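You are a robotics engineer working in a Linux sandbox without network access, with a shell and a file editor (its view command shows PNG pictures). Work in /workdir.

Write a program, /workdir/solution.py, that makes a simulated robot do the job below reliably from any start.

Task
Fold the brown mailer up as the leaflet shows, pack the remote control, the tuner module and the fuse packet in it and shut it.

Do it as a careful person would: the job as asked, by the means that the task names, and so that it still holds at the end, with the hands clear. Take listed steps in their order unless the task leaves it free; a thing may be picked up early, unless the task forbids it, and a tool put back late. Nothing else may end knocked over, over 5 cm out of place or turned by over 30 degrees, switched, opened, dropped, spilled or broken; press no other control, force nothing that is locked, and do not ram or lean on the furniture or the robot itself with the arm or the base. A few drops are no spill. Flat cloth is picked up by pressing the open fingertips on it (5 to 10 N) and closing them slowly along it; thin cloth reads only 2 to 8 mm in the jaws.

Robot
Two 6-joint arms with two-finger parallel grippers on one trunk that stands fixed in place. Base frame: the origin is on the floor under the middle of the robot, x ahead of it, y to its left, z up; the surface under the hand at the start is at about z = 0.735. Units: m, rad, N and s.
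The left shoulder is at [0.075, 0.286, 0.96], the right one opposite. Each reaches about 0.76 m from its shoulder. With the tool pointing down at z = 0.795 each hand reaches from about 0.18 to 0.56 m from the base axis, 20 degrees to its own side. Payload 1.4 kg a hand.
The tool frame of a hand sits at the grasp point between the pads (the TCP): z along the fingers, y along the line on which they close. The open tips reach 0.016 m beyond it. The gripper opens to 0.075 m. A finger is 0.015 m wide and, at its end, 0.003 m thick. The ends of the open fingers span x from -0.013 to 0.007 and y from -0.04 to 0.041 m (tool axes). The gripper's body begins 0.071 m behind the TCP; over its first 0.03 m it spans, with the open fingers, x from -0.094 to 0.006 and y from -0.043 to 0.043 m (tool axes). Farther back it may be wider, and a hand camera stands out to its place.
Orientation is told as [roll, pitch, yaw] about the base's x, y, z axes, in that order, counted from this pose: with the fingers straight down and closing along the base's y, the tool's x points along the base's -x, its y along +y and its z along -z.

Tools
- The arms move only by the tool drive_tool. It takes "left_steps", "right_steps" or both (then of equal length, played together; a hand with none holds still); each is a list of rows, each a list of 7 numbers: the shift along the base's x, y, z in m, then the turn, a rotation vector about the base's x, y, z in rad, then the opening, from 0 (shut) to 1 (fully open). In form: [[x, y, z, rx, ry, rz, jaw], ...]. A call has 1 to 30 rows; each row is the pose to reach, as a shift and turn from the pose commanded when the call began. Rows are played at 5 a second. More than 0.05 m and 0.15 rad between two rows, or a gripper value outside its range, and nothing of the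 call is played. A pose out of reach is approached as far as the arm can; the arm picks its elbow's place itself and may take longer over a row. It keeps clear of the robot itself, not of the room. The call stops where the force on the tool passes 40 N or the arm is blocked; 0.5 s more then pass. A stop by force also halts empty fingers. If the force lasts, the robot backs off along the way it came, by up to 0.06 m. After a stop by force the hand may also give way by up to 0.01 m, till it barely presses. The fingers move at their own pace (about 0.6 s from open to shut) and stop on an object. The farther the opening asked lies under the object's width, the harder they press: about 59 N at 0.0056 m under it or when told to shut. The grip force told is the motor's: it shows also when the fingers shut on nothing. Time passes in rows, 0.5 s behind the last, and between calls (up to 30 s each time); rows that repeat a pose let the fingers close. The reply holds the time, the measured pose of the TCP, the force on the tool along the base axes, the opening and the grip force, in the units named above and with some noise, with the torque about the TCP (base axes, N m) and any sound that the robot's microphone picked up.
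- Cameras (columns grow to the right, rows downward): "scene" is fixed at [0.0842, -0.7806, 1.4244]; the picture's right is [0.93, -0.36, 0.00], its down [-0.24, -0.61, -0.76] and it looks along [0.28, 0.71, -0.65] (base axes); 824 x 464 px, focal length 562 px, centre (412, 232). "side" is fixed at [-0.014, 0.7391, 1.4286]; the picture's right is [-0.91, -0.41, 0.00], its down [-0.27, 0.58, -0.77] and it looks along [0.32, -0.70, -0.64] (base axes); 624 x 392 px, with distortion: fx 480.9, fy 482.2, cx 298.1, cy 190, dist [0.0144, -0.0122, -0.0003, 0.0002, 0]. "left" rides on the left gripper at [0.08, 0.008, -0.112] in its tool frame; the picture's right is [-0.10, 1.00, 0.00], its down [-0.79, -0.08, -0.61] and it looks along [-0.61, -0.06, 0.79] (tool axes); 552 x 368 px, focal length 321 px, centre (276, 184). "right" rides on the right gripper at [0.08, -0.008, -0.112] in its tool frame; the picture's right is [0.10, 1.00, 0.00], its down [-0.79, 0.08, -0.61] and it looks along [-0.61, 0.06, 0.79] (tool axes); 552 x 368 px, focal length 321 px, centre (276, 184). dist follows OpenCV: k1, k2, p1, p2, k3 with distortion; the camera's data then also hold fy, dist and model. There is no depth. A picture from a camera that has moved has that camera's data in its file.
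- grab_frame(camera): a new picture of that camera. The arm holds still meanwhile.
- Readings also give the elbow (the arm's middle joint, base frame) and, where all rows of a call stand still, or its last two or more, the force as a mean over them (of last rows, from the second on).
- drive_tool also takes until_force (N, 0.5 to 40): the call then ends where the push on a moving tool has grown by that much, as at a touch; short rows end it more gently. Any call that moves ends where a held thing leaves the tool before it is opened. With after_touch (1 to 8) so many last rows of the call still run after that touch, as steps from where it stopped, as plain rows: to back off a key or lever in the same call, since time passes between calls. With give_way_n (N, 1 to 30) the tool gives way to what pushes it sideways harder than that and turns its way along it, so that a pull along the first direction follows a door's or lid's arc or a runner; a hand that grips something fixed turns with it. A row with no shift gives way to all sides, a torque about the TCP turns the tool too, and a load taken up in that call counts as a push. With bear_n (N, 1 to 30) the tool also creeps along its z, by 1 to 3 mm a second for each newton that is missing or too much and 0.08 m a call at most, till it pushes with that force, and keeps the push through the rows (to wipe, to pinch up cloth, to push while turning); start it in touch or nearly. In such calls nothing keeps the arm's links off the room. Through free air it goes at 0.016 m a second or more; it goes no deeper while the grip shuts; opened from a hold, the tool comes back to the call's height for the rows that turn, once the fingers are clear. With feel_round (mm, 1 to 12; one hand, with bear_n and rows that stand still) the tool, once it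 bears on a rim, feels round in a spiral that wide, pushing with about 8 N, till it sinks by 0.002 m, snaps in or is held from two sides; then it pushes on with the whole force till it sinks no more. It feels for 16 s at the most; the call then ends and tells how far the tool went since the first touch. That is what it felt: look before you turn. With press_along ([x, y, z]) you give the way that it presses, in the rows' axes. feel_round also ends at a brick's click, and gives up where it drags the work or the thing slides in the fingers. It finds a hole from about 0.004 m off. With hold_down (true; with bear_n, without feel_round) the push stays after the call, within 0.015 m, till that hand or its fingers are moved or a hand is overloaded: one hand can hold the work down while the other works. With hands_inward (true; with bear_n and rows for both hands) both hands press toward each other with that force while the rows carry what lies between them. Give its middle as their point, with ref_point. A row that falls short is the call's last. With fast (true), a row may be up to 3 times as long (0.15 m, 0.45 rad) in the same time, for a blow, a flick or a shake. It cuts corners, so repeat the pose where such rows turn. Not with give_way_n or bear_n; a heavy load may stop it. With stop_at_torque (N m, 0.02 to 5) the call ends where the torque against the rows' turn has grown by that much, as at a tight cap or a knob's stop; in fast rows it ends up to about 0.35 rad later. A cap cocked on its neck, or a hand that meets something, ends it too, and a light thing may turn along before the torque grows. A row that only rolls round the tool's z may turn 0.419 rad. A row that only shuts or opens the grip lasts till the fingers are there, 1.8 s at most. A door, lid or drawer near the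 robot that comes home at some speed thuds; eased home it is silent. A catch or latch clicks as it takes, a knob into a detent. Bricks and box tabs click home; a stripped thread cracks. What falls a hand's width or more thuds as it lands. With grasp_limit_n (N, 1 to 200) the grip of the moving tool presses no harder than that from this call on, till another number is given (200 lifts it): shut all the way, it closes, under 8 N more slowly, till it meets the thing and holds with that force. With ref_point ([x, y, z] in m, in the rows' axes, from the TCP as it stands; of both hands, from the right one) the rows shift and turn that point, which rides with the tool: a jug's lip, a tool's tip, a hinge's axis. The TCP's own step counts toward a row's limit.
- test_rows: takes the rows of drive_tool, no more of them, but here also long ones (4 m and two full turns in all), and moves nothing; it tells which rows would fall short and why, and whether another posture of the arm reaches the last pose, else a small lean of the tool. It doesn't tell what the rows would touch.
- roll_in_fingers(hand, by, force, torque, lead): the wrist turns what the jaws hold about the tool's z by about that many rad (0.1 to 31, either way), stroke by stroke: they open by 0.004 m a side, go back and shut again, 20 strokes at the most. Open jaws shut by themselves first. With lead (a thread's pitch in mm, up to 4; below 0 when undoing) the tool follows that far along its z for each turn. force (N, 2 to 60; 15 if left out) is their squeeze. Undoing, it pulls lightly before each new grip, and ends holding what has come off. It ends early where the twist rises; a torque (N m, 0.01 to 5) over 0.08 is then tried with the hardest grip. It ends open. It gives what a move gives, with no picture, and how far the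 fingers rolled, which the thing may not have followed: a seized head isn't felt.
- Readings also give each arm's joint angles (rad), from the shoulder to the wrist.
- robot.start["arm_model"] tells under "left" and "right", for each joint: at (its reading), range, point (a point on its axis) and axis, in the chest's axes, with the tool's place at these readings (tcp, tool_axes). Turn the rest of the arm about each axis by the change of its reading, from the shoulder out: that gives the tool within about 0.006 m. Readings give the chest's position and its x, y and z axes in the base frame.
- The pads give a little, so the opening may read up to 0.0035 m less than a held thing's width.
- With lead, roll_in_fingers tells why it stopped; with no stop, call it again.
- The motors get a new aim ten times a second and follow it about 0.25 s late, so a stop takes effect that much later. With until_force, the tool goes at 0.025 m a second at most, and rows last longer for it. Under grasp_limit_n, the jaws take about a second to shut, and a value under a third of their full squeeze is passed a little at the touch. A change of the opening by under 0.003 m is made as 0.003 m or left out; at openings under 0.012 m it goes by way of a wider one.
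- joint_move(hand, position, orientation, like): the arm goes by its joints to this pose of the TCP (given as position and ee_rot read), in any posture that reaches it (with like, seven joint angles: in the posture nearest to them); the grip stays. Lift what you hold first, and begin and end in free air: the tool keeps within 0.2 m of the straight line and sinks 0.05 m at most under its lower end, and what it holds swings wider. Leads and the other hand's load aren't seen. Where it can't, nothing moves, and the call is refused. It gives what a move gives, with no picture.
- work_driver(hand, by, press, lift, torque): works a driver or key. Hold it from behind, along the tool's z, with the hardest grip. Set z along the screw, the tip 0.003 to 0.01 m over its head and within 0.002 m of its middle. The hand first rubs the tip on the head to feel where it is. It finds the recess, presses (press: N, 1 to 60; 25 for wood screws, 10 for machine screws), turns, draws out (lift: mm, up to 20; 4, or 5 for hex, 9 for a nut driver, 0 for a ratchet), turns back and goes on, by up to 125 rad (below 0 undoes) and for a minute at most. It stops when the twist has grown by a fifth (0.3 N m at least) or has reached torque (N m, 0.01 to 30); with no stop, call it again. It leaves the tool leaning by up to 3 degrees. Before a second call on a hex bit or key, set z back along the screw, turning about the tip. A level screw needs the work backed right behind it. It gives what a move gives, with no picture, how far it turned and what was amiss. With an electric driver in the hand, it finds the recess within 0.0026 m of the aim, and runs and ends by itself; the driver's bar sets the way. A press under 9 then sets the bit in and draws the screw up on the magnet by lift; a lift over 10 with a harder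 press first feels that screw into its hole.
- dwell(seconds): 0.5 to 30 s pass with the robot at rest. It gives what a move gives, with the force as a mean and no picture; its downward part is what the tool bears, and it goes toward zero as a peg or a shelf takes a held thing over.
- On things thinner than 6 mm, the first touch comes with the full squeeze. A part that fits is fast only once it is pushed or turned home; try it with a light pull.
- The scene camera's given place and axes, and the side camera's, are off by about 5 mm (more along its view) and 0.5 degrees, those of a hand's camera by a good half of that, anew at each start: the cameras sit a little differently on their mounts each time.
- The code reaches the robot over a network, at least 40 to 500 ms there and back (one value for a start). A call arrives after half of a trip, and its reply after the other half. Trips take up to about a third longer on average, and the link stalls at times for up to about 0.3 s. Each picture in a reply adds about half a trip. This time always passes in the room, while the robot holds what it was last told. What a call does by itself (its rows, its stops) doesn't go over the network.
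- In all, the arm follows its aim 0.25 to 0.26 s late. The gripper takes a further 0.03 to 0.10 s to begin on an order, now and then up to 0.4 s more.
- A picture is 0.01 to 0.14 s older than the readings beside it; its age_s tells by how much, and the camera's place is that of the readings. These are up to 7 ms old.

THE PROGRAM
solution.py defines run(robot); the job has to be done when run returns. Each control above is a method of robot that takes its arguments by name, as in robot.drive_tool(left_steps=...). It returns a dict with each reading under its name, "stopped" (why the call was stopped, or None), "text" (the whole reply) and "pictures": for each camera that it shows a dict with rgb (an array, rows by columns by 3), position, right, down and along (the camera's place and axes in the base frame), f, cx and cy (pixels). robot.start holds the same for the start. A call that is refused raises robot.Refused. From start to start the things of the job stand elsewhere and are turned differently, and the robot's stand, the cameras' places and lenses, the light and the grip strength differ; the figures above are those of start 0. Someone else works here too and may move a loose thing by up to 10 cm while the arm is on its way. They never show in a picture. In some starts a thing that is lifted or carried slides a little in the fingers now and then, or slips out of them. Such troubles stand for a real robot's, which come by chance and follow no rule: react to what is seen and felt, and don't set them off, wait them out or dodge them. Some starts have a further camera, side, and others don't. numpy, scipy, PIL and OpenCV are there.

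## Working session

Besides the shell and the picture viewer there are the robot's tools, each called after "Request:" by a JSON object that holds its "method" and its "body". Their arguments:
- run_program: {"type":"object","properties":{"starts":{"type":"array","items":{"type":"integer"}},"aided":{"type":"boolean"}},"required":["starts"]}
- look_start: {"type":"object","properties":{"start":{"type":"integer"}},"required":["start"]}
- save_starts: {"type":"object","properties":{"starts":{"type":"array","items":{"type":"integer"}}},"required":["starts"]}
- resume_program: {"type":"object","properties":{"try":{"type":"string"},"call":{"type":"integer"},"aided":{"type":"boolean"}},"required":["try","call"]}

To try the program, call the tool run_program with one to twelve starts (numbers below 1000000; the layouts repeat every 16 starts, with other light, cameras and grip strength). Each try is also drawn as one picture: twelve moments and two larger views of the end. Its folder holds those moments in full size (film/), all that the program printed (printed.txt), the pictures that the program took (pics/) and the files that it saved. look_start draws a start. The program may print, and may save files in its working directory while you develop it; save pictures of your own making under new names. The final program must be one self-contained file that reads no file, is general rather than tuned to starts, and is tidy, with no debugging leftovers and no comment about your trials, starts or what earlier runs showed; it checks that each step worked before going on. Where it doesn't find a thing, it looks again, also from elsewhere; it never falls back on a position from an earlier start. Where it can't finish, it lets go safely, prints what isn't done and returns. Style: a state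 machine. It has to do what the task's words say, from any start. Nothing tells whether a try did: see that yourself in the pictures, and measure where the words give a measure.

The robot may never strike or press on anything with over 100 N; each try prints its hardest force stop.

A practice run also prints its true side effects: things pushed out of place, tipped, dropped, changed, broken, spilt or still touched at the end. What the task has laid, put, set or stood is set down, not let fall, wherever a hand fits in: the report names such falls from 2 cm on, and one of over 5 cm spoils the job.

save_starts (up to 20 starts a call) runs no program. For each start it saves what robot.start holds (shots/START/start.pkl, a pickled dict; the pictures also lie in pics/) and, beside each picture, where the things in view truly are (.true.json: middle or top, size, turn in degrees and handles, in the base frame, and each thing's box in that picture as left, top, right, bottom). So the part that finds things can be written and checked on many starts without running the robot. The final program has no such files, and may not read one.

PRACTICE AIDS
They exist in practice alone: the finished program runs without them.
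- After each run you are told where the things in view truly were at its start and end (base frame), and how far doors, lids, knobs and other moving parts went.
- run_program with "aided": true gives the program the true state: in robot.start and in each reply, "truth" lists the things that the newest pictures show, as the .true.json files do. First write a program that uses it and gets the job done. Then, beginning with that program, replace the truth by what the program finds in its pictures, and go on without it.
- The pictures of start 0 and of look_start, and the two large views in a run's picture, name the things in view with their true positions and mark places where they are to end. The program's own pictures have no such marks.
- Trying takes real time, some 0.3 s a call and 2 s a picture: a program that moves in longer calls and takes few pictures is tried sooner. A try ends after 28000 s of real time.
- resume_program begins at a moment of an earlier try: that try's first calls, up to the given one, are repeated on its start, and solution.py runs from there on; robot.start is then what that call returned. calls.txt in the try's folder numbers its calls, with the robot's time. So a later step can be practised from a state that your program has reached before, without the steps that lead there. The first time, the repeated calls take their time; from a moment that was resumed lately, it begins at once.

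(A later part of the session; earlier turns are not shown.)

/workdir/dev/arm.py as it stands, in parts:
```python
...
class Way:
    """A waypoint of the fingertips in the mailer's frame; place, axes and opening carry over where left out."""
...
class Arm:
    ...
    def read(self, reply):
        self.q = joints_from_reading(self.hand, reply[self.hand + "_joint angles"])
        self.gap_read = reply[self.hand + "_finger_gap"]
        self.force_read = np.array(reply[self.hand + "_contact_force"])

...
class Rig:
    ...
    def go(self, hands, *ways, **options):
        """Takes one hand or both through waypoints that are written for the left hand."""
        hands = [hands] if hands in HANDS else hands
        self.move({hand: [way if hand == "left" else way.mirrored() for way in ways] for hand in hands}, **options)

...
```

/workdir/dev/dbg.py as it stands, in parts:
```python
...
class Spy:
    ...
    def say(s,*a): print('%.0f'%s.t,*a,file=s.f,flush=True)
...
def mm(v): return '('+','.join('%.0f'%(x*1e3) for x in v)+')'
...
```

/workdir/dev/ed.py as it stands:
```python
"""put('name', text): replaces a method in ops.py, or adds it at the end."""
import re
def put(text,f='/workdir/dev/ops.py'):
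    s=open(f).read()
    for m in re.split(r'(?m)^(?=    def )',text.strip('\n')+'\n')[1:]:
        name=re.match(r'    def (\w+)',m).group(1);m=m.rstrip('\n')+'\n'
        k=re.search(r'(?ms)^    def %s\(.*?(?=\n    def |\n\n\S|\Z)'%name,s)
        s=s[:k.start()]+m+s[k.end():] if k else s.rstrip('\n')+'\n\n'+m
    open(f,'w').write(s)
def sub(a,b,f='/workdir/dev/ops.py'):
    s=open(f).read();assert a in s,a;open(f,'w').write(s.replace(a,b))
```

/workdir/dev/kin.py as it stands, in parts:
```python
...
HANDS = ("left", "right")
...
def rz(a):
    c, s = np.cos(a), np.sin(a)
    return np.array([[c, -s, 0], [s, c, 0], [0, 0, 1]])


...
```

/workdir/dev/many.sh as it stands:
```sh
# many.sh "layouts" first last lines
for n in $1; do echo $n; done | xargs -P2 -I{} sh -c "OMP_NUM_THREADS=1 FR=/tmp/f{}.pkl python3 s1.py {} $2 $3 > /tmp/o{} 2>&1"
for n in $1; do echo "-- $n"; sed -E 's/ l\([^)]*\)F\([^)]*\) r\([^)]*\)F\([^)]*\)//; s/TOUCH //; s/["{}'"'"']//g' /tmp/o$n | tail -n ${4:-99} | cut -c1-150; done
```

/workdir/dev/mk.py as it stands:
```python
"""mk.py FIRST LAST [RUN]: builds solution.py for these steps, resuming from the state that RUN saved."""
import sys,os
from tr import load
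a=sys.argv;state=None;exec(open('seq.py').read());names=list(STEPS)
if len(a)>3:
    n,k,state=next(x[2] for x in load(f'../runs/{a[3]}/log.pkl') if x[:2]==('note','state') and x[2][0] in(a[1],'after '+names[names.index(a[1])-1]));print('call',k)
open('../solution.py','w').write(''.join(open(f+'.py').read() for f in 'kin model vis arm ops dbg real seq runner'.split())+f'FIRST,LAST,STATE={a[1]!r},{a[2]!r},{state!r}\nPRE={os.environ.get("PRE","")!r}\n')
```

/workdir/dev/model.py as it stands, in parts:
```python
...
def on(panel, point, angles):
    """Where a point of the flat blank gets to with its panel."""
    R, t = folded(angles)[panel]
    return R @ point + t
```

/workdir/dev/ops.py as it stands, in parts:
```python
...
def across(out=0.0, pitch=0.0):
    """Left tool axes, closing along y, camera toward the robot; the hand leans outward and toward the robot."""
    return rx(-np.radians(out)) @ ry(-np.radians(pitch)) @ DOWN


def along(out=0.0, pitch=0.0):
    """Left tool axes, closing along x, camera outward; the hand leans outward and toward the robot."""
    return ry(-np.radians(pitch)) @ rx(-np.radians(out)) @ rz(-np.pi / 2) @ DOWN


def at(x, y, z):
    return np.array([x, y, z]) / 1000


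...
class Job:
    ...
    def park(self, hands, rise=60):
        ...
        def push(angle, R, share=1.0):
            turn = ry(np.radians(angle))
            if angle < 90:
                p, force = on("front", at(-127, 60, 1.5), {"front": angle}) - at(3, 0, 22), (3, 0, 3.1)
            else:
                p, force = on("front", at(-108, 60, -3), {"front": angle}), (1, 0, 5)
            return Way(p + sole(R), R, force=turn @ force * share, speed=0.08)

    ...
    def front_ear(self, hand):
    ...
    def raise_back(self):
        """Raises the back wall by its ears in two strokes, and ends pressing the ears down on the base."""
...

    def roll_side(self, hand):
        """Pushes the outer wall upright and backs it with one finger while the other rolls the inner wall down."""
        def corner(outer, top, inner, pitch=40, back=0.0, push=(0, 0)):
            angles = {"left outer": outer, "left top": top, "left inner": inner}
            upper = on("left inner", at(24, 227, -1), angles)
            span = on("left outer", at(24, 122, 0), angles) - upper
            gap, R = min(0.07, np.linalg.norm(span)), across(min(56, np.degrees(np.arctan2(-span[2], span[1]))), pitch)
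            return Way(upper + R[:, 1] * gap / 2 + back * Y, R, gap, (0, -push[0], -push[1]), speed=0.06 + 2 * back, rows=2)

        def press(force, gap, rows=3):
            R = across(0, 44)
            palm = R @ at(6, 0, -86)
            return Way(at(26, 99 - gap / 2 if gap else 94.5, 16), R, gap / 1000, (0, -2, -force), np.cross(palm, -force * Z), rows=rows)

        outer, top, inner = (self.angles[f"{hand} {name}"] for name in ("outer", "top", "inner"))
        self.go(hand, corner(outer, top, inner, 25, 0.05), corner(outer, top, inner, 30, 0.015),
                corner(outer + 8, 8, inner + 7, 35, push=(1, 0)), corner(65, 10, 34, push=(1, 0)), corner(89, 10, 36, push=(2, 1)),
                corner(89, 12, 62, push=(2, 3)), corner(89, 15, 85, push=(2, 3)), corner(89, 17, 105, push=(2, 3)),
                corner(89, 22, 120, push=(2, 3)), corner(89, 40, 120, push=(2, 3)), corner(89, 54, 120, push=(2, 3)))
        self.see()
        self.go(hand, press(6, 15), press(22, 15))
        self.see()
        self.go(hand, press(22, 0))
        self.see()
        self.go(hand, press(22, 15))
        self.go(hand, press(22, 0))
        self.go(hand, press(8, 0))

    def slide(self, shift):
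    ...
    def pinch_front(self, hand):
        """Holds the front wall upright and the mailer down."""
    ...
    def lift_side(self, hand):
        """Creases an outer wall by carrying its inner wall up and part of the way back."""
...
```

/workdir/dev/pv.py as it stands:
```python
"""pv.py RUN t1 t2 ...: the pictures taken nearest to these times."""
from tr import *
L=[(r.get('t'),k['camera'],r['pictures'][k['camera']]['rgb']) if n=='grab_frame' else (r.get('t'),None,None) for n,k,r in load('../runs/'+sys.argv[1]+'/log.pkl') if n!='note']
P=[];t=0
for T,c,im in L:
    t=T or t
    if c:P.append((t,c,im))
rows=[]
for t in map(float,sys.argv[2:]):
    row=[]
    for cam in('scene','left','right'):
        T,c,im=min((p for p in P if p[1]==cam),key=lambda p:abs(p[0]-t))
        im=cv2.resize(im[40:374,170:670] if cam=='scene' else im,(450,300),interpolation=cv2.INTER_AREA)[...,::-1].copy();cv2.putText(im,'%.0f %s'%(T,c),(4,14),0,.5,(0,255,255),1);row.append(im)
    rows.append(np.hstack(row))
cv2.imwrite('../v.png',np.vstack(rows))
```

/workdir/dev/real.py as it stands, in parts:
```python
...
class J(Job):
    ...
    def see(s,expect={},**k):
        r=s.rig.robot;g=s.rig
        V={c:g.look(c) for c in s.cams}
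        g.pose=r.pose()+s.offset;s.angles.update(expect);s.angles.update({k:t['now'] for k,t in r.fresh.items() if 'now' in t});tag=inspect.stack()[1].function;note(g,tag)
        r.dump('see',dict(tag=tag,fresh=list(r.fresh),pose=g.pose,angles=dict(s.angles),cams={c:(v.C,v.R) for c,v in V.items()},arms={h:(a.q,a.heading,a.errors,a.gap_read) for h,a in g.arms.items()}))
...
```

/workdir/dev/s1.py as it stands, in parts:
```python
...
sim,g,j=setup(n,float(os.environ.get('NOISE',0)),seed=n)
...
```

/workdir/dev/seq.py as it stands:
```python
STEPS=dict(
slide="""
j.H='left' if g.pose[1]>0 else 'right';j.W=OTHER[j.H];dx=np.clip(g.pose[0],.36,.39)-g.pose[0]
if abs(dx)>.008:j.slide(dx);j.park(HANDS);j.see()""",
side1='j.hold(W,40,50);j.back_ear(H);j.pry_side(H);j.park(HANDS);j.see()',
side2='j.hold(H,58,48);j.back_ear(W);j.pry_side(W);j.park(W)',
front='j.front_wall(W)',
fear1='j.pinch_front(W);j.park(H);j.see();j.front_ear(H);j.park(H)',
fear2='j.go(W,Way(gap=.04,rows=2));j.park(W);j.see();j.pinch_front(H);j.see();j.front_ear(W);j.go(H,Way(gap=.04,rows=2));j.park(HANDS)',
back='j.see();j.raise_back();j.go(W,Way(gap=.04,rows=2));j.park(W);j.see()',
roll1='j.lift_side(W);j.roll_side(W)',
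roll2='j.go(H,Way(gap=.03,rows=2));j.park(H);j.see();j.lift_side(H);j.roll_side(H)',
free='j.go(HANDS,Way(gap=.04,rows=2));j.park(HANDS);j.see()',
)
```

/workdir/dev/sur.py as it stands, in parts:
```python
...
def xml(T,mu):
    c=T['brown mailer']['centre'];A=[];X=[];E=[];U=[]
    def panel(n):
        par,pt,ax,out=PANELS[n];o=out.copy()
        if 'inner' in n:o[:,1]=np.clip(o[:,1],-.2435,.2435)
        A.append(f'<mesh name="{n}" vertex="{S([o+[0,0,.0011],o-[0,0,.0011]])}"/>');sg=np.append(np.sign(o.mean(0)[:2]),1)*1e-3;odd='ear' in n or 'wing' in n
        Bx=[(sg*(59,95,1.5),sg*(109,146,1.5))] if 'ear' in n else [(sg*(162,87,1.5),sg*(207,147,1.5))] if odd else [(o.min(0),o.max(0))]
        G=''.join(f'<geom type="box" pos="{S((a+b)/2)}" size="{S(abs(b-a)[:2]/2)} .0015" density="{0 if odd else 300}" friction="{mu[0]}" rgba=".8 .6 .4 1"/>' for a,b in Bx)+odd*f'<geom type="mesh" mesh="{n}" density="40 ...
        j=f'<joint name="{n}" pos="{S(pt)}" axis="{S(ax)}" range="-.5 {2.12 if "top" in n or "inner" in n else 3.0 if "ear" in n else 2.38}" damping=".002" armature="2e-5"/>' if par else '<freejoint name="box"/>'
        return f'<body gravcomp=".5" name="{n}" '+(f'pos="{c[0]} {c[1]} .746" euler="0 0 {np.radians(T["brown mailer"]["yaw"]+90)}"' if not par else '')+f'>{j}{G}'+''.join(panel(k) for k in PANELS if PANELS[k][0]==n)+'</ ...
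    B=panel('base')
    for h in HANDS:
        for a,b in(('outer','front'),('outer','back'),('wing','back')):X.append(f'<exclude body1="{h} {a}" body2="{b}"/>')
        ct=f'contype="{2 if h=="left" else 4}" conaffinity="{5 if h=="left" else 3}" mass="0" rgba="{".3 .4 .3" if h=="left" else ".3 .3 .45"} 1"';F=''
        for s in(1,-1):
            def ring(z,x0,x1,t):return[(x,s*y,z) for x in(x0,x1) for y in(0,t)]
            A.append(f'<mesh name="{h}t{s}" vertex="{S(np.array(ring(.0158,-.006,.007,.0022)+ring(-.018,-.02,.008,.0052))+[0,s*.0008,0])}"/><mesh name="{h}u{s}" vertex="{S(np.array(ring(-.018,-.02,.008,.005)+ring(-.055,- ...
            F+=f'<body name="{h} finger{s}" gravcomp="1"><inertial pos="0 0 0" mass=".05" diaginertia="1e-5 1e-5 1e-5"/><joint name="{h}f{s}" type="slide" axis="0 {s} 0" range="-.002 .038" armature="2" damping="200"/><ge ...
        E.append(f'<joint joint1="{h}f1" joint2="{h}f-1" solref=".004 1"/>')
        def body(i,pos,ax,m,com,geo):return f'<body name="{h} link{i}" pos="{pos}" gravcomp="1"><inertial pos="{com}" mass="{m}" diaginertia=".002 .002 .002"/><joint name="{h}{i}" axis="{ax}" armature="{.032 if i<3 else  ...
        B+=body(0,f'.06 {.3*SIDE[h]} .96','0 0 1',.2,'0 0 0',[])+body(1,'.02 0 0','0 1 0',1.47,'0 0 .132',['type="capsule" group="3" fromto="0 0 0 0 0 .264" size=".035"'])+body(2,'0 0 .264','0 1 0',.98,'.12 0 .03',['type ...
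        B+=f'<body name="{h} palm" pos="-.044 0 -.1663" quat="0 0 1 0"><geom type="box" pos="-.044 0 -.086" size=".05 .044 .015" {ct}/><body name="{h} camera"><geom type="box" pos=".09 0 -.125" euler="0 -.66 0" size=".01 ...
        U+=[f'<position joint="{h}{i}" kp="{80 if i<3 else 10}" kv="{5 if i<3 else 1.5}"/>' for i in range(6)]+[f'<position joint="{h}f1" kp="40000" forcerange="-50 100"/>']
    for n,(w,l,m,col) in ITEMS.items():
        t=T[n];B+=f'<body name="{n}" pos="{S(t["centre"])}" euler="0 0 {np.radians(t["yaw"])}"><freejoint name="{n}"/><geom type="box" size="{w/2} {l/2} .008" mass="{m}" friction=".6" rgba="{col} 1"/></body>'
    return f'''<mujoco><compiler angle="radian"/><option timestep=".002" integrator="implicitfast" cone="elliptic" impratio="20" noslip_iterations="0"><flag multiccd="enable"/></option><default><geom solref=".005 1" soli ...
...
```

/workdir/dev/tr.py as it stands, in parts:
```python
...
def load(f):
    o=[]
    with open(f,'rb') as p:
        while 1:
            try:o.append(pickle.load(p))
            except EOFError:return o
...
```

View /workdir/v.png

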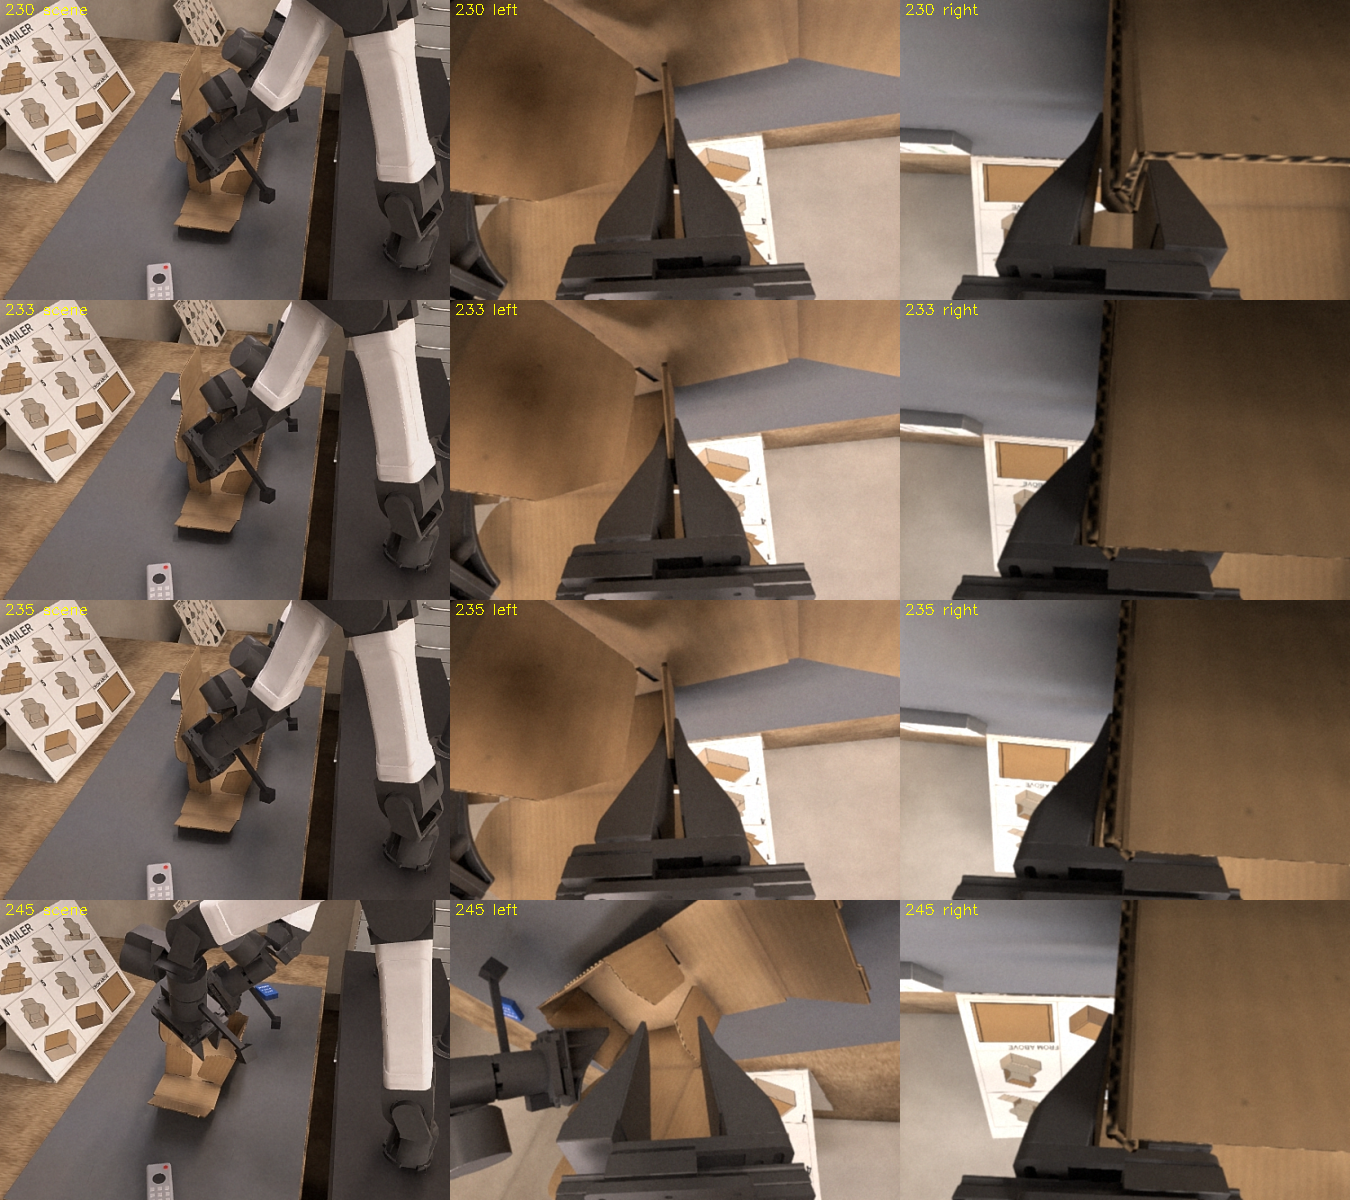

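```bash
cd /workdir/dev
python3 - <<'E'
from ed import *
put('''
    def roll_side(self, hand):
        """Pushes the outer wall upright and backs it with one finger while the other rolls the inner wall down."""
        def corner(outer, top, inner, pitch=42, back=0.0, push=(0, 0)):
            angles = {"left outer": outer, "left top": top, "left inner": inner}
            upper = on("left inner", at(30, 229, -1), angles)
            span = on("left outer", at(30, 120, 0), angles) - upper
            gap, R = min(0.07, np.linalg.norm(span)), across(min(56, np.degrees(np.arctan2(-span[2], span[1]))), pitch)
            return Way(upper + R[:, 1] * gap / 2 + back * Y, R, gap, (0, -push[0], -push[1]), speed=0.06 + 2 * back, rows=2)

        outer, top, inner = (self.angles[f"{hand} {name}"] for name in ("outer", "top", "inner"))
        self.go(hand, corner(outer, top, inner, 25, 0.05), corner(outer, top, inner, 30, 0.015),
                corner(outer + 8, 8, inner + 7, 35, push=(1, 0)), corner(65, 10, 34, push=(1, 0)), corner(89, 10, 36, push=(2, 1)),
                corner(89, 12, 62, push=(2, 3)), corner(89, 15, 85, push=(2, 3)), corner(89, 17, 105, push=(2, 3)),
                corner(89, 22, 120, push=(2, 3)), corner(89, 40, 120, push=(2, 3)), self.astride(6, 0))
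        self.see()

    def astride(self, force, gap, rows=3):
        """Waypoint of a hand astride a side wall, with its palm bearing on the wall's top."""
        R = across(0, 46)
        return Way(at(30, 98 - gap / 2 if gap else 94.5, 17), R, gap / 1000, (0, -1, -force),
                   np.cross(R @ at(6, 0, -86), -force * Z), rows=rows)

    def push_front(self, hand, force):
        R = along(30, 10)
        self.go(hand, Way(at(-95, 30, 100), R, 0, speed=0.25, swing=True), Way(at(-90, 30, 58)), Way(at(-70, 30, 58), force=3 * X, speed=0.06),
                Way(at(-58, 30, 60), force=force * (X - 0.4 * Z), rows=4), Way(force=force * (X - 0.4 * Z), rows=4), Way(at(-80, 30, 58), rows=3), Way(at(-95, 30, 100)))
''')
E
cat >> seq.py <<'E'
STEPS.pop('roll2');STEPS['free2']=STEPS.pop('free')
STEPS['roll2']="""A=j.astride
j.go(W,A(4,15),A(10,15));j.see()
j.go(W,A(26,15),A(26,15,16),A(8,15));j.see()
j.go(W,A(26,15),A(26,15,6),A(26,0,6),A(8,0));j.see()
j.go(H,Way(gap=.03,rows=2));j.park(H);j.see()
j.go(W,A(12,0),grasp_limit_n=15);j.see()
j.push_front(H,6);j.see();j.push_front(H,10);j.see()
j.go(W,A(26,0),A(26,0,12),A(8,0));j.see()
j.go(W,A(26,0),A(26,14,8),A(26,0,8),A(8,0));j.see()
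"""
STEPS['free']=STEPS.pop('free2')
E
sh many.sh "8" roll1 roll2 34 | grep -v '!  right top/right palm$'; PRE="r.verbose=1" python3 mk.py roll1 roll2 013_start8
```

```text
-- 8
178 lift_side (381,2,0) 1 ro=39 ri=11
187 roll_side (381,3,-0) 2 rfe=90 ro=90 rt=48 ri=128
189 <module> (381,3,-0) 2 rt=50 ri=123
194 <module> (381,4,-0) 2 rt=53
199 <module> (381,4,-0) 2 
204 <module> (381,4,-0) 2 lbe=91
205 <module> (381,4,-0) 2 
211 <module> (384,3,-0) 1 
216 <module> (390,0,1) -2 
220 <module> (389,0,-0) -2 rt=56
226 <module> (389,1,-0) -2 front=66
call 121
```

Request:
{"method": "resume_program", "body": {"try": "013_start8", "call": 121, "aided": true}}

```text
start 8: the program ran to its end; ended at 241 s after 22 calls; force stops 1, the hardest at 40 N; side effects: pk mailer left back ear is still touched; pk mailer right side is still touched; pk mailer right inner is still touched; pk mailer right roll is still touched; picture: runs/016_start8/film.png
truly, at the start (base frame, m): brown mailer middle [0.36, 0.005, 0.747], turned -90.0 degrees; remote control middle [0.419, 0.387, 0.754], turned -159.0 degrees; brown mailer inside top [0.364, 0.005, 0.749], turned -90.0 degrees; tuner module middle [0.575, -0.282, 0.754], turned 179.0 degrees; fuse packet middle [0.358, -0.346, 0.754], turned -142.0 degrees; brown mailer left front ear middle [0.269, 0.124, 0.747], turned to -0.0 degrees (shut 90.0, open 0.0); brown mailer right front ear middle [0.271, -0.116, 0.747], turned to -0.0 degrees (shut 90.0, open 0.0); brown mailer right wall top middle [0.362, -0.168, 0.747], turned to -0.0 degrees (shut 90.0, open 0.0); brown mailer right outer wall middle [0.361, -0.129, 0.747], turned to 0.0 degrees (shut 90.0, open 0.0); brown mailer right inner wall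 middle [0.362, -0.206, 0.747], turned to -0.0 degrees (shut 90.0, open 0.0); brown mailer front wall middle [0.269, 0.004, 0.747], turned to 0.0 degrees (shut 90.0, open 0.0); brown mailer left outer wall middle [0.359, 0.139, 0.747], turned to 0.0 degrees (shut 90.0, open 0.0); brown mailer left wall top middle [0.359, 0.178, 0.747], turned to -0.0 degrees (shut 90.0, open 0.0); brown mailer left inner wall middle [0.359, 0.216, 0.747], turned to -0.0 degrees (shut 90.0, open 0.0); brown mailer right back ear middle [0.452, -0.115, 0.747], turned to 0.0 degrees (shut 90.0, open 0.0); brown mailer left back ear middle [0.45, 0.125, 0.747], turned to 0.0 degrees (shut 90.0, open 0.0)
truly, at the end (base frame, m): brown mailer middle [0.4, 0.004, 0.747], turned -86.0 degrees; remote control middle [0.419, 0.387, 0.754], turned -159.0 degrees; brown mailer inside top [0.404, 0.005, 0.749], turned -86.0 degrees; tuner module middle [0.576, -0.282, 0.754], turned 179.0 degrees; fuse packet middle [0.358, -0.346, 0.754], turned -142.0 degrees; brown mailer left back ear middle [0.429, 0.111, 0.783], turned to 67.7 degrees (shut 90.0, open 0.0); brown mailer right inner wall middle [0.406, -0.08, 0.789], turned to 115.8 degrees (shut 90.0, open 0.0); brown mailer right outer wall middle [0.407, -0.094, 0.783], turned to 89.6 degrees (shut 90.0, open 0.0); brown mailer right back ear middle [0.44, -0.088, 0.783], turned to 89.5 degrees (shut 90.0, open 0.0); brown mailer right wall top middle [0.406, -0.091, 0.821], turned to 48.9 degrees (shut 90.0, open 0.0); brown mailer right front ear middle [0.366, -0.093, 0.787], turned to 89.4 degrees (shut 90.0, open 0.0); brown mailer left outer wall middle [0.392, 0.138, 0.748], turned to 0.4 degrees (shut 90.0, open 0.0); brown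 mailer left front ear middle [0.353, 0.104, 0.786], turned to 73.5 degrees (shut 90.0, open 0.0); brown mailer left wall top middle [0.389, 0.177, 0.748], turned to 4.4 degrees (shut 90.0, open 0.0); brown mailer left lid wing middle [0.457, 0.122, 0.873], turned to 0.1 degrees (shut 90.0, open 0.0); brown mailer back wall middle [0.459, 0.008, 0.783], turned to 86.4 degrees (shut 90.0, open 0.0)
truly, parts that move: brown mailer left front ear turns from 90 (shut) to 0 (open) degrees: -0 at the start, -0 to 73.5 on the way, 73.5 at the end; brown mailer right front ear turns from 90 (shut) to 0 (open) degrees: -0 at the start, -0 to 92.7 on the way, 89.4 at the end; brown mailer right wall top turns from 90 (shut) to 0 (open) degrees: -0 at the start, -0 to 48.9 on the way, 48.9 at the end; brown mailer right outer wall turns from 90 (shut) to 0 (open) degrees: 0 at the start, 0 to 89.9 on the way, 89.6 at the end; brown mailer right inner wall turns from 90 (shut) to 0 (open) degrees: -0 at the start, -0 to 119.7 on the way, 115.8 at the end; brown mailer front wall turns from 90 (shut) to 0 (open) degrees: 0 at the start, 0 to 72 on the way, 72 at the end; brown mailer left outer wall turns from 90 (shut) to 0 (open) degrees: 0 at the start, 0 to 0.8 on the way, 0.4 at the end; brown mailer left wall top turns from 90 (shut) to 0 (open) degrees: -0 at the start, -0 to 4.4 on the way, 4.4 at the end
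```

```bash
cd /workdir/dev; cat ../runs/016_start8/log.txt | cut -c1-160
```

```text
208 == roll1 121
215     lfe=73 rfe=93 ro=78 ri=11 front=75 lt=4 li=23 rbe=70 lbe=69 back=86 l(3,-2,3)2 r(-2,-3,1)2
219     ri=18 front=72 l(2,-1,4)2 r(-3,0,-0)40
219 lift_side l(-8,-1,-7)F(2,-1,4) r(-2,-1,-2)F(-3,0,-0) (398,3,0) 2 
227     rfe=89 rt=15 ro=90 ri=120 rbe=90 l(1,-0,6)2 r(1,-0,0)48
230     rt=47 ri=116 l(2,-1,5)2 r(-12,-9,16)22
230 roll_side l(-7,1,-8)F(2,-1,5) r(-1,9,10)F(-12,-9,16) (399,4,0) 3 
230 == roll2 131
232     rt=43 ri=120 l(4,0,0)2 r(-13,-11,22)22
232 <module> l(-7,2,-8)F(4,0,0) r(-3,5,10)F(-13,-11,22) (400,4,0) 3 
238     rt=47 ri=116 l(1,0,7)2 r(-12,-8,22)22
238 <module> l(-7,2,-8)F(1,0,7) r(-3,4,10)F(-12,-8,22) (400,4,0) 4 
240      l(-5,3,8)2 r(-6,-5,8)21
240 ! stopped in row 6 (right hand): the force on the tool passed its limit at 40 N (the readings are from after the stop); the commanded pose is now the measur
240 TROUBLE Trouble('a move was cut short') ['go', 'move', 'play']
240 run l(0,-0,1)F(-5,3,8) r(0,1,1)F(-6,-5,8) (400,4,0) 4 
```

```bash
cd /workdir/dev
python3 - <<'E'
from ed import *
sub("pitch=42, back=0.0","pitch=30, back=0.0")
sub("at(30, 229, -1)","at(5, 223, -1)");sub("at(30, 120, 0)","at(5, 127, 0)")
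sub("inner, 25, 0.05), corner(outer, top, inner, 30, 0.015)","inner, 15, 0.05), corner(outer, top, inner, 20, 0.015)");sub("inner + 7, 35,","inner + 7, 25,")
sub("push=(2, 3)), self.astride(6, 0))","push=(2, 3)), self.astride(2, 0, z=28))")
put('''
    def astride(self, force, gap, rows=3, z=17):
        """Waypoint of a hand astride a side wall, with its palm bearing on the wall's top."""
        R = across(0, 30)
        return Way(at(5, 98 - gap / 2 if gap else 94.5, z), R, gap / 1000, (0, -1, -force),
                   np.cross(R @ at(7, 0, -73), -force * Z) * (z < 20), rows=rows)
''')
s=open('seq.py').read();s=s[:s.index("STEPS['roll2']=")]+'''STEPS['roll2']="""A=j.astride
def T(*a,**k):
    try:j.go(*a,**k)
    except Trouble:r.say('trouble')
    j.see()
T(W,A(2,14,z=28),A(8,14))
T(W,A(22,14),A(22,14,16),A(8,14))
T(W,A(22,14),A(22,14,6),A(22,0,6),A(8,0))
j.go(H,Way(gap=.03,rows=2));j.park(H);j.see()
T(W,A(10,0),grasp_limit_n=15)
j.push_front(H,6);j.see();j.push_front(H,10);j.see()
T(W,A(24,0),A(24,0,12),A(8,0))
T(W,A(24,0),A(24,14,8),A(24,0,8),A(8,0))
"""
STEPS['free']=STEPS.pop('free2')
''';open('seq.py','w').write(s)
sub("<geom type=\"mesh\" mesh=\"{h}u{s}\"","<geom type=\"box\" pos=\"{-.001 if s>0 else -.03} {s*.003} -.064\" size=\".009 .017 .006\" friction=\"{mu[1]}\" priority=\"1\" {ct}/><geom type=\"mesh\" mesh=\"{h}u{s}\"",'sur.py')
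E
sh many.sh "8" roll1 roll2 34 | grep -v '!  right top/right palm$'; PRE="r.verbose=1" python3 mk.py roll1 roll2 013_start8
```

```text
-- 8
178 lift_side (381,2,0) 1 ro=39 ri=11
187 roll_side (380,3,-0) 1 rfe=90 ro=90 rt=48 ri=128
189 T (380,3,-0) 1 rt=51 ri=123
194 T (380,3,-0) 1 
199 T (380,3,-0) 1 rt=54
204 <module> (380,3,-0) 1 lbe=91
205 T (380,3,-0) 1 
211 <module> (386,2,1) -1 
216 <module> (389,0,-0) -2 
220 T (389,1,-0) -2 rt=56
226 T (389,1,-0) -2 front=66
call 121
```

Request:
{"method": "resume_program", "body": {"try": "013_start8", "call": 121, "aided": true}}

```text
start 8: the program ran to its end; ended at 271 s after 47 calls; force stops 1, the hardest at 40 N; side effects: pk mailer right inner is still touched; pk mailer right roll is still touched; picture: runs/017_start8/film.png
truly, at the start (base frame, m): brown mailer middle [0.36, 0.005, 0.747], turned -90.0 degrees; remote control middle [0.419, 0.387, 0.754], turned -159.0 degrees; brown mailer inside top [0.364, 0.005, 0.749], turned -90.0 degrees; tuner module middle [0.575, -0.282, 0.754], turned 179.0 degrees; fuse packet middle [0.358, -0.346, 0.754], turned -142.0 degrees; brown mailer left front ear middle [0.269, 0.124, 0.747], turned to -0.0 degrees (shut 90.0, open 0.0); brown mailer right front ear middle [0.271, -0.116, 0.747], turned to -0.0 degrees (shut 90.0, open 0.0); brown mailer right wall top middle [0.362, -0.168, 0.747], turned to -0.0 degrees (shut 90.0, open 0.0); brown mailer right outer wall middle [0.361, -0.129, 0.747], turned to 0.0 degrees (shut 90.0, open 0.0); brown mailer right inner wall middle [0.362, -0.206, 0.747], turned to -0.0 degrees (shut 90.0, open 0.0); brown mailer front wall middle [0.269, 0.004, 0.747], turned to 0.0 degrees (shut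 90.0, open 0.0); brown mailer left outer wall middle [0.359, 0.139, 0.747], turned to 0.0 degrees (shut 90.0, open 0.0); brown mailer left wall top middle [0.359, 0.178, 0.747], turned to -0.0 degrees (shut 90.0, open 0.0); brown mailer left inner wall middle [0.359, 0.216, 0.747], turned to -0.0 degrees (shut 90.0, open 0.0); brown mailer right back ear middle [0.452, -0.115, 0.747], turned to 0.0 degrees (shut 90.0, open 0.0); brown mailer left back ear middle [0.45, 0.125, 0.747], turned to 0.0 degrees (shut 90.0, open 0.0)
truly, at the end (base frame, m): brown mailer middle [0.417, 0.003, 0.747], turned -90.0 degrees; remote control middle [0.419, 0.387, 0.754], turned -159.0 degrees; brown mailer inside top [0.421, 0.003, 0.749], turned -90.0 degrees; tuner module middle [0.576, -0.282, 0.754], turned 179.0 degrees; fuse packet middle [0.358, -0.346, 0.754], turned -142.0 degrees; brown mailer right outer wall middle [0.416, -0.095, 0.783], turned to 90.3 degrees (shut 90.0, open 0.0); brown mailer right inner wall middle [0.416, -0.088, 0.787], turned to 118.7 degrees (shut 90.0, open 0.0); brown mailer right front ear middle [0.38, -0.091, 0.785], turned to 89.9 degrees (shut 90.0, open 0.0); brown mailer right back ear middle [0.453, -0.092, 0.785], turned to 89.9 degrees (shut 90.0, open 0.0); brown mailer right wall top middle [0.416, -0.091, 0.82], turned to 59.1 degrees (shut 90.0, open 0.0); brown mailer front wall middle [0.355, 0.004, 0.782], turned to 81.1 degrees (shut 90.0, open 0.0); black work board middle [0.441, 0.005, 0.74], turned -90.0 degrees; brown mailer back wall middle [0.479, 0.003, 0.783], turned to 81.0 degrees (shut 90.0, open 0.0); brown mailer left front ear middle [0.381, 0.105, 0.785], turned to 76.4 degrees (shut 90.0, open 0.0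); brown mailer right lid wing middle [0.493, -0.111, 0.871], turned to 0.1 degrees (shut 90.0, open 0.0); brown mailer lid middle [0.494, 0.003, 0.872], turned to -0.9 degrees (shut 90.0, open 0.0)
truly, parts that move: brown mailer left front ear turns from 90 (shut) to 0 (open) degrees: -0 at the start, -0 to 76.4 on the way, 76.4 at the end; brown mailer right front ear turns from 90 (shut) to 0 (open) degrees: -0 at the start, -0 to 92.7 on the way, 89.9 at the end; brown mailer right wall top turns from 90 (shut) to 0 (open) degrees: -0 at the start, -0 to 60.3 on the way, 59.1 at the end; brown mailer right outer wall turns from 90 (shut) to 0 (open) degrees: 0 at the start, 0 to 90.4 on the way, 90.3 at the end; brown mailer right inner wall turns from 90 (shut) to 0 (open) degrees: -0 at the start, -0 to 124 on the way, 118.7 at the end; brown mailer front wall turns from 90 (shut) to 0 (open) degrees: 0 at the start, 0 to 81.1 on the way, 81.1 at the end; brown mailer left outer wall turns from 90 (shut) to 0 (open) degrees: 0 at the start, 0 to 0.8 on the way, 0.3 at the end; brown mailer left wall top turns from 90 (shut) to 0 (open) degrees: -0 at the start, -0 to 4.4 on the way, 4.4 at the end
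```

```bash
cd /workdir/dev; cat ../runs/017_start8/log.txt | cut -c1-160
```

```text
208 == roll1 121
215     lfe=73 rfe=93 ro=78 ri=11 front=75 lt=4 li=23 rbe=70 lbe=69 back=86 l(3,-2,3)2 r(-2,-3,1)2
219     ri=18 front=72 l(2,-1,4)2 r(-2,0,-0)40
219 lift_side l(-8,-1,-7)F(2,-1,4) r(-1,-1,-2)F(-2,0,-0) (398,3,0) 2 
226     rt=16 ro=90 ri=118 rbe=90 l(1,-1,6)2 r(1,0,-0)42
228     rfe=90 rt=38 ri=123 l(1,-1,4)2 r(-5,-2,11)20
228 roll_side l(-8,0,-8)F(1,-1,4) r(-4,7,8)F(-5,-2,11) (397,4,0) 2 rt=44
228 == roll2 131
232     rt=48 ri=118 l(3,-1,3)2 r(-7,-5,27)18
232 T l(-8,1,-8)F(3,-1,3) r(-3,3,19)F(-7,-5,27) (397,4,0) 2 
238     rt=50 l(1,1,5)2 r(-9,-5,26)17
238 T l(-8,1,-8)F(1,1,5) r(-2,2,19)F(-9,-5,26) (398,4,0) 2 
243     rt=55 ri=124 l(-1,1,8)2 r(-7,-1,15)9
243 T l(-8,1,-8)F(-1,1,8) r(-2,2,11)F(-7,-1,15) (398,4,0) 3 
244     lfe=76 l(0,0,-2)31 r(-4,-1,13)8
248     front=77 l(-3,1,-0)31 r(-4,1,13)8
248 <module> l(-3,2,-1)F(-3,1,-0) r(-1,3,11)F(-4,1,13) (398,4,1) 3 
250      l(-1,-0,0)31 r(-9,-2,18)8
250 T l(-3,2,-1)F(-1,-0,0) r(-4,2,11)F(-9,-2,18) (398,4,0) 3 
257     front=80 l(2,-1,-2)0 r(-7,-1,18)8
257 <module> l(-1,0,1)F(2,-1,-2) r(2,3,11)F(-7,-1,18) (405,5,1) 2 rt=58
262     ri=120 l(0,0,-2)0 r(-5,-3,14)9
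262 <module> l(-1,4,-1)F(0,0,-2) r(10,4,11)F(-5,-3,14) (418,6,1) -1 
267      l(0,1,-1)0 r(-9,-3,18)8
267 T l(-0,3,-0)F(0,1,-1) r(-1,2,11)F(-9,-3,18) (418,6,0) 0 
270     back=81 l(0,-0,1)0 r(-2,-1,6)13
270 ! stopped in row 10 (right hand): the force on the tool passed its limit at 40 N (the readings are from after the stop); the commanded pose is now the measu
270 trouble
270 T l(-0,-0,0)F(0,-0,1) r(0,0,1)F(-2,-1,6) (417,3,0) 0 
270 == end 168
```

```bash
cd /workdir/dev; python3 - <<'E'
from tr import *
np.set_printoptions(precision=3)
for n,k,r in load('../runs/017_start8/log.pkl'):
    if n=='drive_tool' and 225<r['t']:
        print(r['t'],r['right_position'],r['right_ee_rot'],r['right_contact_force'],r['right_moment'],r['right_gripper_force'],r['right_finger_gap'],r['left_contact_force'])
E
python3 pv.py 017_start8 238 262 271
```

```text
226.3 [0.4, -0.0899, 0.7879] [0.456, -0.365, -0.183] [1.2, 0.3, -0.5] [0.08, 0.05, 0.01] 0.4 0.0423 [0.8, -1.0, 6.2]
228.3 [0.3987, -0.0952, 0.7895] [-0.007, -0.415, 0.042] [-5.4, -1.9, 10.8] [0.05, 0.08, -0.26] 50.6 0.0202 [1.3, -1.0, 3.5]
231.5 [0.399, -0.0968, 0.7886] [-0.031, -0.435, 0.033] [-7.0, -4.7, 26.9] [0.32, 0.13, 0.09] 28.4 0.0175 [2.9, -0.8, 2.6]
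237.5 [0.3997, -0.0978, 0.7879] [-0.04, -0.443, 0.035] [-8.8, -5.3, 26.4] [0.39, 0.11, 0.0] 23.1 0.0166 [1.1, 0.6, 5.1]
242.6 [0.402, -0.1013, 0.7816] [-0.04, -0.447, 0.047] [-6.9, -0.7, 15.0] [0.06, -0.52, -0.24] 36.5 0.0086 [-0.8, 1.1, 8.1]
244.4 [0.4021, -0.1013, 0.7818] [-0.035, -0.445, 0.05] [-3.9, -0.8, 13.2] [-0.03, -0.2, -0.11] 36.8 0.0085 [0.1, 0.3, -1.5]
247.9 [0.4022, -0.1013, 0.7818] [-0.033, -0.445, 0.051] [-4.0, 0.7, 13.2] [-0.09, -0.21, -0.13] 36.1 0.0085 [-2.9, 0.6, -0.4]
249.9 [0.4024, -0.1012, 0.7816] [-0.037, -0.443, 0.06] [-8.8, -2.0, 17.7] [-0.03, -0.26, -0.29] 35.3 0.0085 [-0.9, -0.4, 0.0]
256.6 [0.4078, -0.1005, 0.7811] [-0.024, -0.454, 0.053] [-6.9, -1.3, 17.7] [-0.01, -0.24, -0.28] 35.9 0.0085 [1.7, -0.7, -1.5]
261.7 [0.4159, -0.0994, 0.7801] [-0.007, -0.478, 0.023] [-5.4, -2.8, 13.9] [-0.07, -0.15, -0.43] 37.9 0.0088 [0.0, 0.5, -1.7]
266.8 [0.4177, -0.1001, 0.7815] [-0.054, -0.441, -0.007] [-9.2, -3.4, 18.3] [0.14, -0.64, 0.05] 35.2 0.0085 [0.2, 0.8, -1.4]
270.0 [0.4099, -0.1004, 0.7627] [-0.065, -0.398, 0.01] [-1.5, -0.8, 6.3] [0.24, 0.04, 0.05] 1.7 0.0127 [0.1, -0.1, 0.8]
```

View /workdir/v.png

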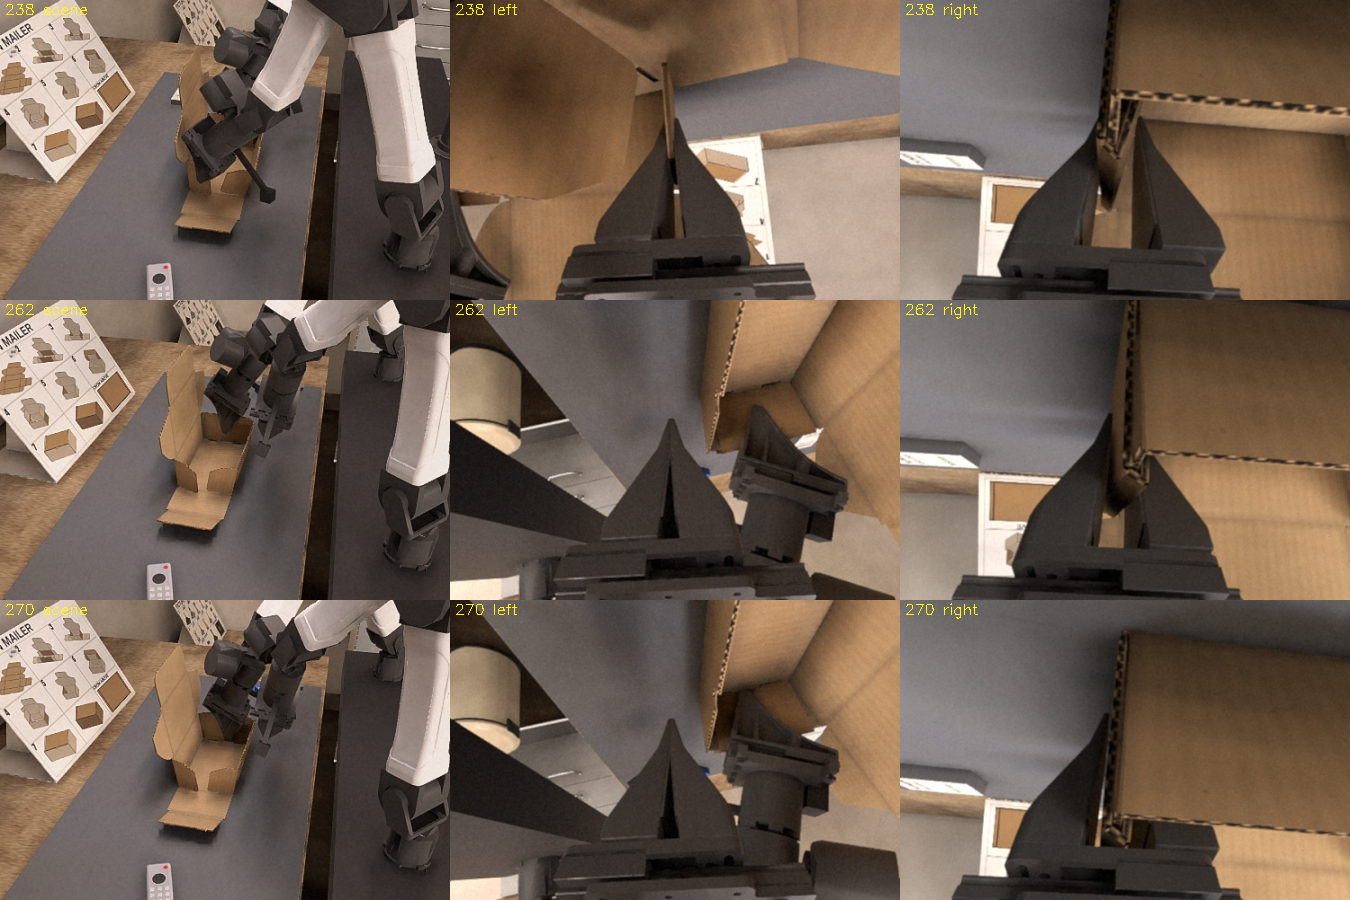

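```bash
cd /workdir/dev
python3 - <<'E'
from ed import *
sub("pitch=30, back=0.0","pitch=34, back=0.0")
sub("at(5, 223, -1)","at(14, 227, -1)");sub("at(5, 127, 0)","at(14, 123, 0)")
sub("self.astride(2, 0, z=28))","self.astride(2, 14, z=26))")
put('''
    def astride(self, force, gap, rows=3, z=15):
        """Waypoint of a hand astride a side wall, with its palm bearing on the wall's top."""
        R = across(0, 34)
        return Way(at(14, 98.5 - gap / 2 if gap else 94.5, z), R, gap / 1000, (0, -1, -force),
                   np.cross(R @ at(7, 0, -79), -force * Z) * (z < 20), rows=rows)

    def clasp(self, hand):
        """Keeps both long walls upright: one finger pushes the front wall, the other bears on the back ear."""
        R = along(48, 12) @ rz(np.pi)
        self.go(hand, Way(at(-50, 130, 125), across(35, 20), 0.075, speed=0.25, swing=True),
                Way(at(-50, 90, 105), R, speed=0.25, swing=True), Way(at(-50, 71, 64)),
                Way(at(-22, 71, 62), force=3 * X, speed=0.06), Way(force=3 * X, rows=2),
                Way(at(-22, 71, 49), force=3 * X - 5 * Z, speed=0.04), Way(force=7 * X - 17 * Z, rows=3))
''')
s=open('seq.py').read();s=s[:s.index("fear2=")]+'''fear2='j.go(W,Way(gap=.04,rows=2));j.park(W);j.see();j.pinch_front(H);j.see();j.front_ear(W)',
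lift1='j.park(W);j.lift_side(W);j.go(H,Way(gap=.04,rows=2));j.park(HANDS)',
back='j.see();j.raise_back()',
clasp='j.go(H,Way(gap=.04,rows=2));j.park(H);j.see();j.clasp(H);j.see();j.go(W,Way(gap=.04,rows=2));j.park(W);j.see()',
roll1="""j.go(W,Way(at(-30,240,135)));j.roll_side(W);A=j.astride
j.go(W,A(5,14));j.see()
j.go(W,A(20,14),A(20,14,4),A(10,14));j.see()
j.go(W,A(20,14),A(20,0,6),A(10,0));j.see()
j.go(W,A(10,14),A(22,14),A(22,0,6),A(8,0));j.see()
j.go(W,A(2,40));j.see();j.go(W,A(2,0,z=25),A(8,0,z=25))""",
roll2="""j.park(H);j.see();j.lift_side(H);j.roll_side(H);A=j.astride
j.go(H,A(5,14));j.see()
j.go(H,A(20,14),A(20,14,4),A(10,14));j.see()
j.go(H,A(20,14),A(20,0,6),A(10,0));j.see()
j.go(H,A(10,14),A(22,14),A(22,0,6),A(8,0));j.see()""",
free='j.go(HANDS,Way(gap=.04,rows=2));j.park(HANDS);j.see()',
)
''';open('seq.py','w').write(s)
sub('-.064\\" size=\\".009 .017 .006'.replace('\\',''),'-.068" size=".009 .017 .004','sur.py')
sub("        if 'inner' in n:o","        if 'ear' in n:o[:,0]+=np.sign(o[:,0])*.0011*(abs(o[:,0])>.12)\n        if 'inner' in n:o",'sur.py')
E
sh many.sh "8" slide free 34
```

```text
-- 8
38 <module> (360,5,-0) 0 
50 back_ear (360,5,-0) -0 rbe=21
59 back_ear (360,5,-0) -0 rbe=91
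67 pry_side (360,5,-0) -0 ri=32
77 front_wall (365,3,-0) 2 front=5
83 front_wall (365,3,-0) 2 front=24
93 front_wall (365,3,-0) 2 front=69
101 <module> (365,3,-0) 2 front=86
111 front_ear (366,3,-0) 2 lfe=93
119 <module> (366,3,-0) 2 front=69
125 <module> (365,2,-0) 2 front=87
134 front_ear (365,2,-0) 2 rfe=93
149 lift_side (364,2,-0) 2 ro=39 ri=11
154 <module> (364,3,-0) 2 front=69
172 raise_back (383,1,0) 0 back=31 lbe=69 rbe=70
176 raise_back (380,1,-0) 1 back=87 ro=12
181 <module> (380,1,0) 1 lbe=91
189 <module> (386,4,-0) -2 front=89 lbe=94 rbe=67 ro=8
194 <module> (386,4,-0) -2 
206 roll_side (388,5,-0) -3 front=86 lbe=90 rbe=91 ro=2 rt=5 ri=68
208 <module> (388,5,-0) -3 rfe=99
211 <module> (388,5,-0) -3 front=91
214 <module> (388,5,-0) -3 lbe=87 rfe=90
218 <module> (388,5,-0) -3 
220 <module> (388,5,-0) -3 front=86 rfe=93
228 <module> (385,5,0) -3 back=90 lbe=91 rfe=90
239 lift_side (383,4,0) -2 lo=38 li=12
248 roll_side (383,1,-0) -3 lfe=91 lo=90 lt=50 li=124
249 <module> (383,1,-0) -3 
252 <module> (383,1,-0) -3 lt=66 li=111
256 <module> (383,1,-0) -3 lt=72 li=108
260 !  sound: a click
260 <module> (383,1,-0) -3 lt=89 li=92
265 <module> (380,15,-0) -4 back=88 rfe=93
```

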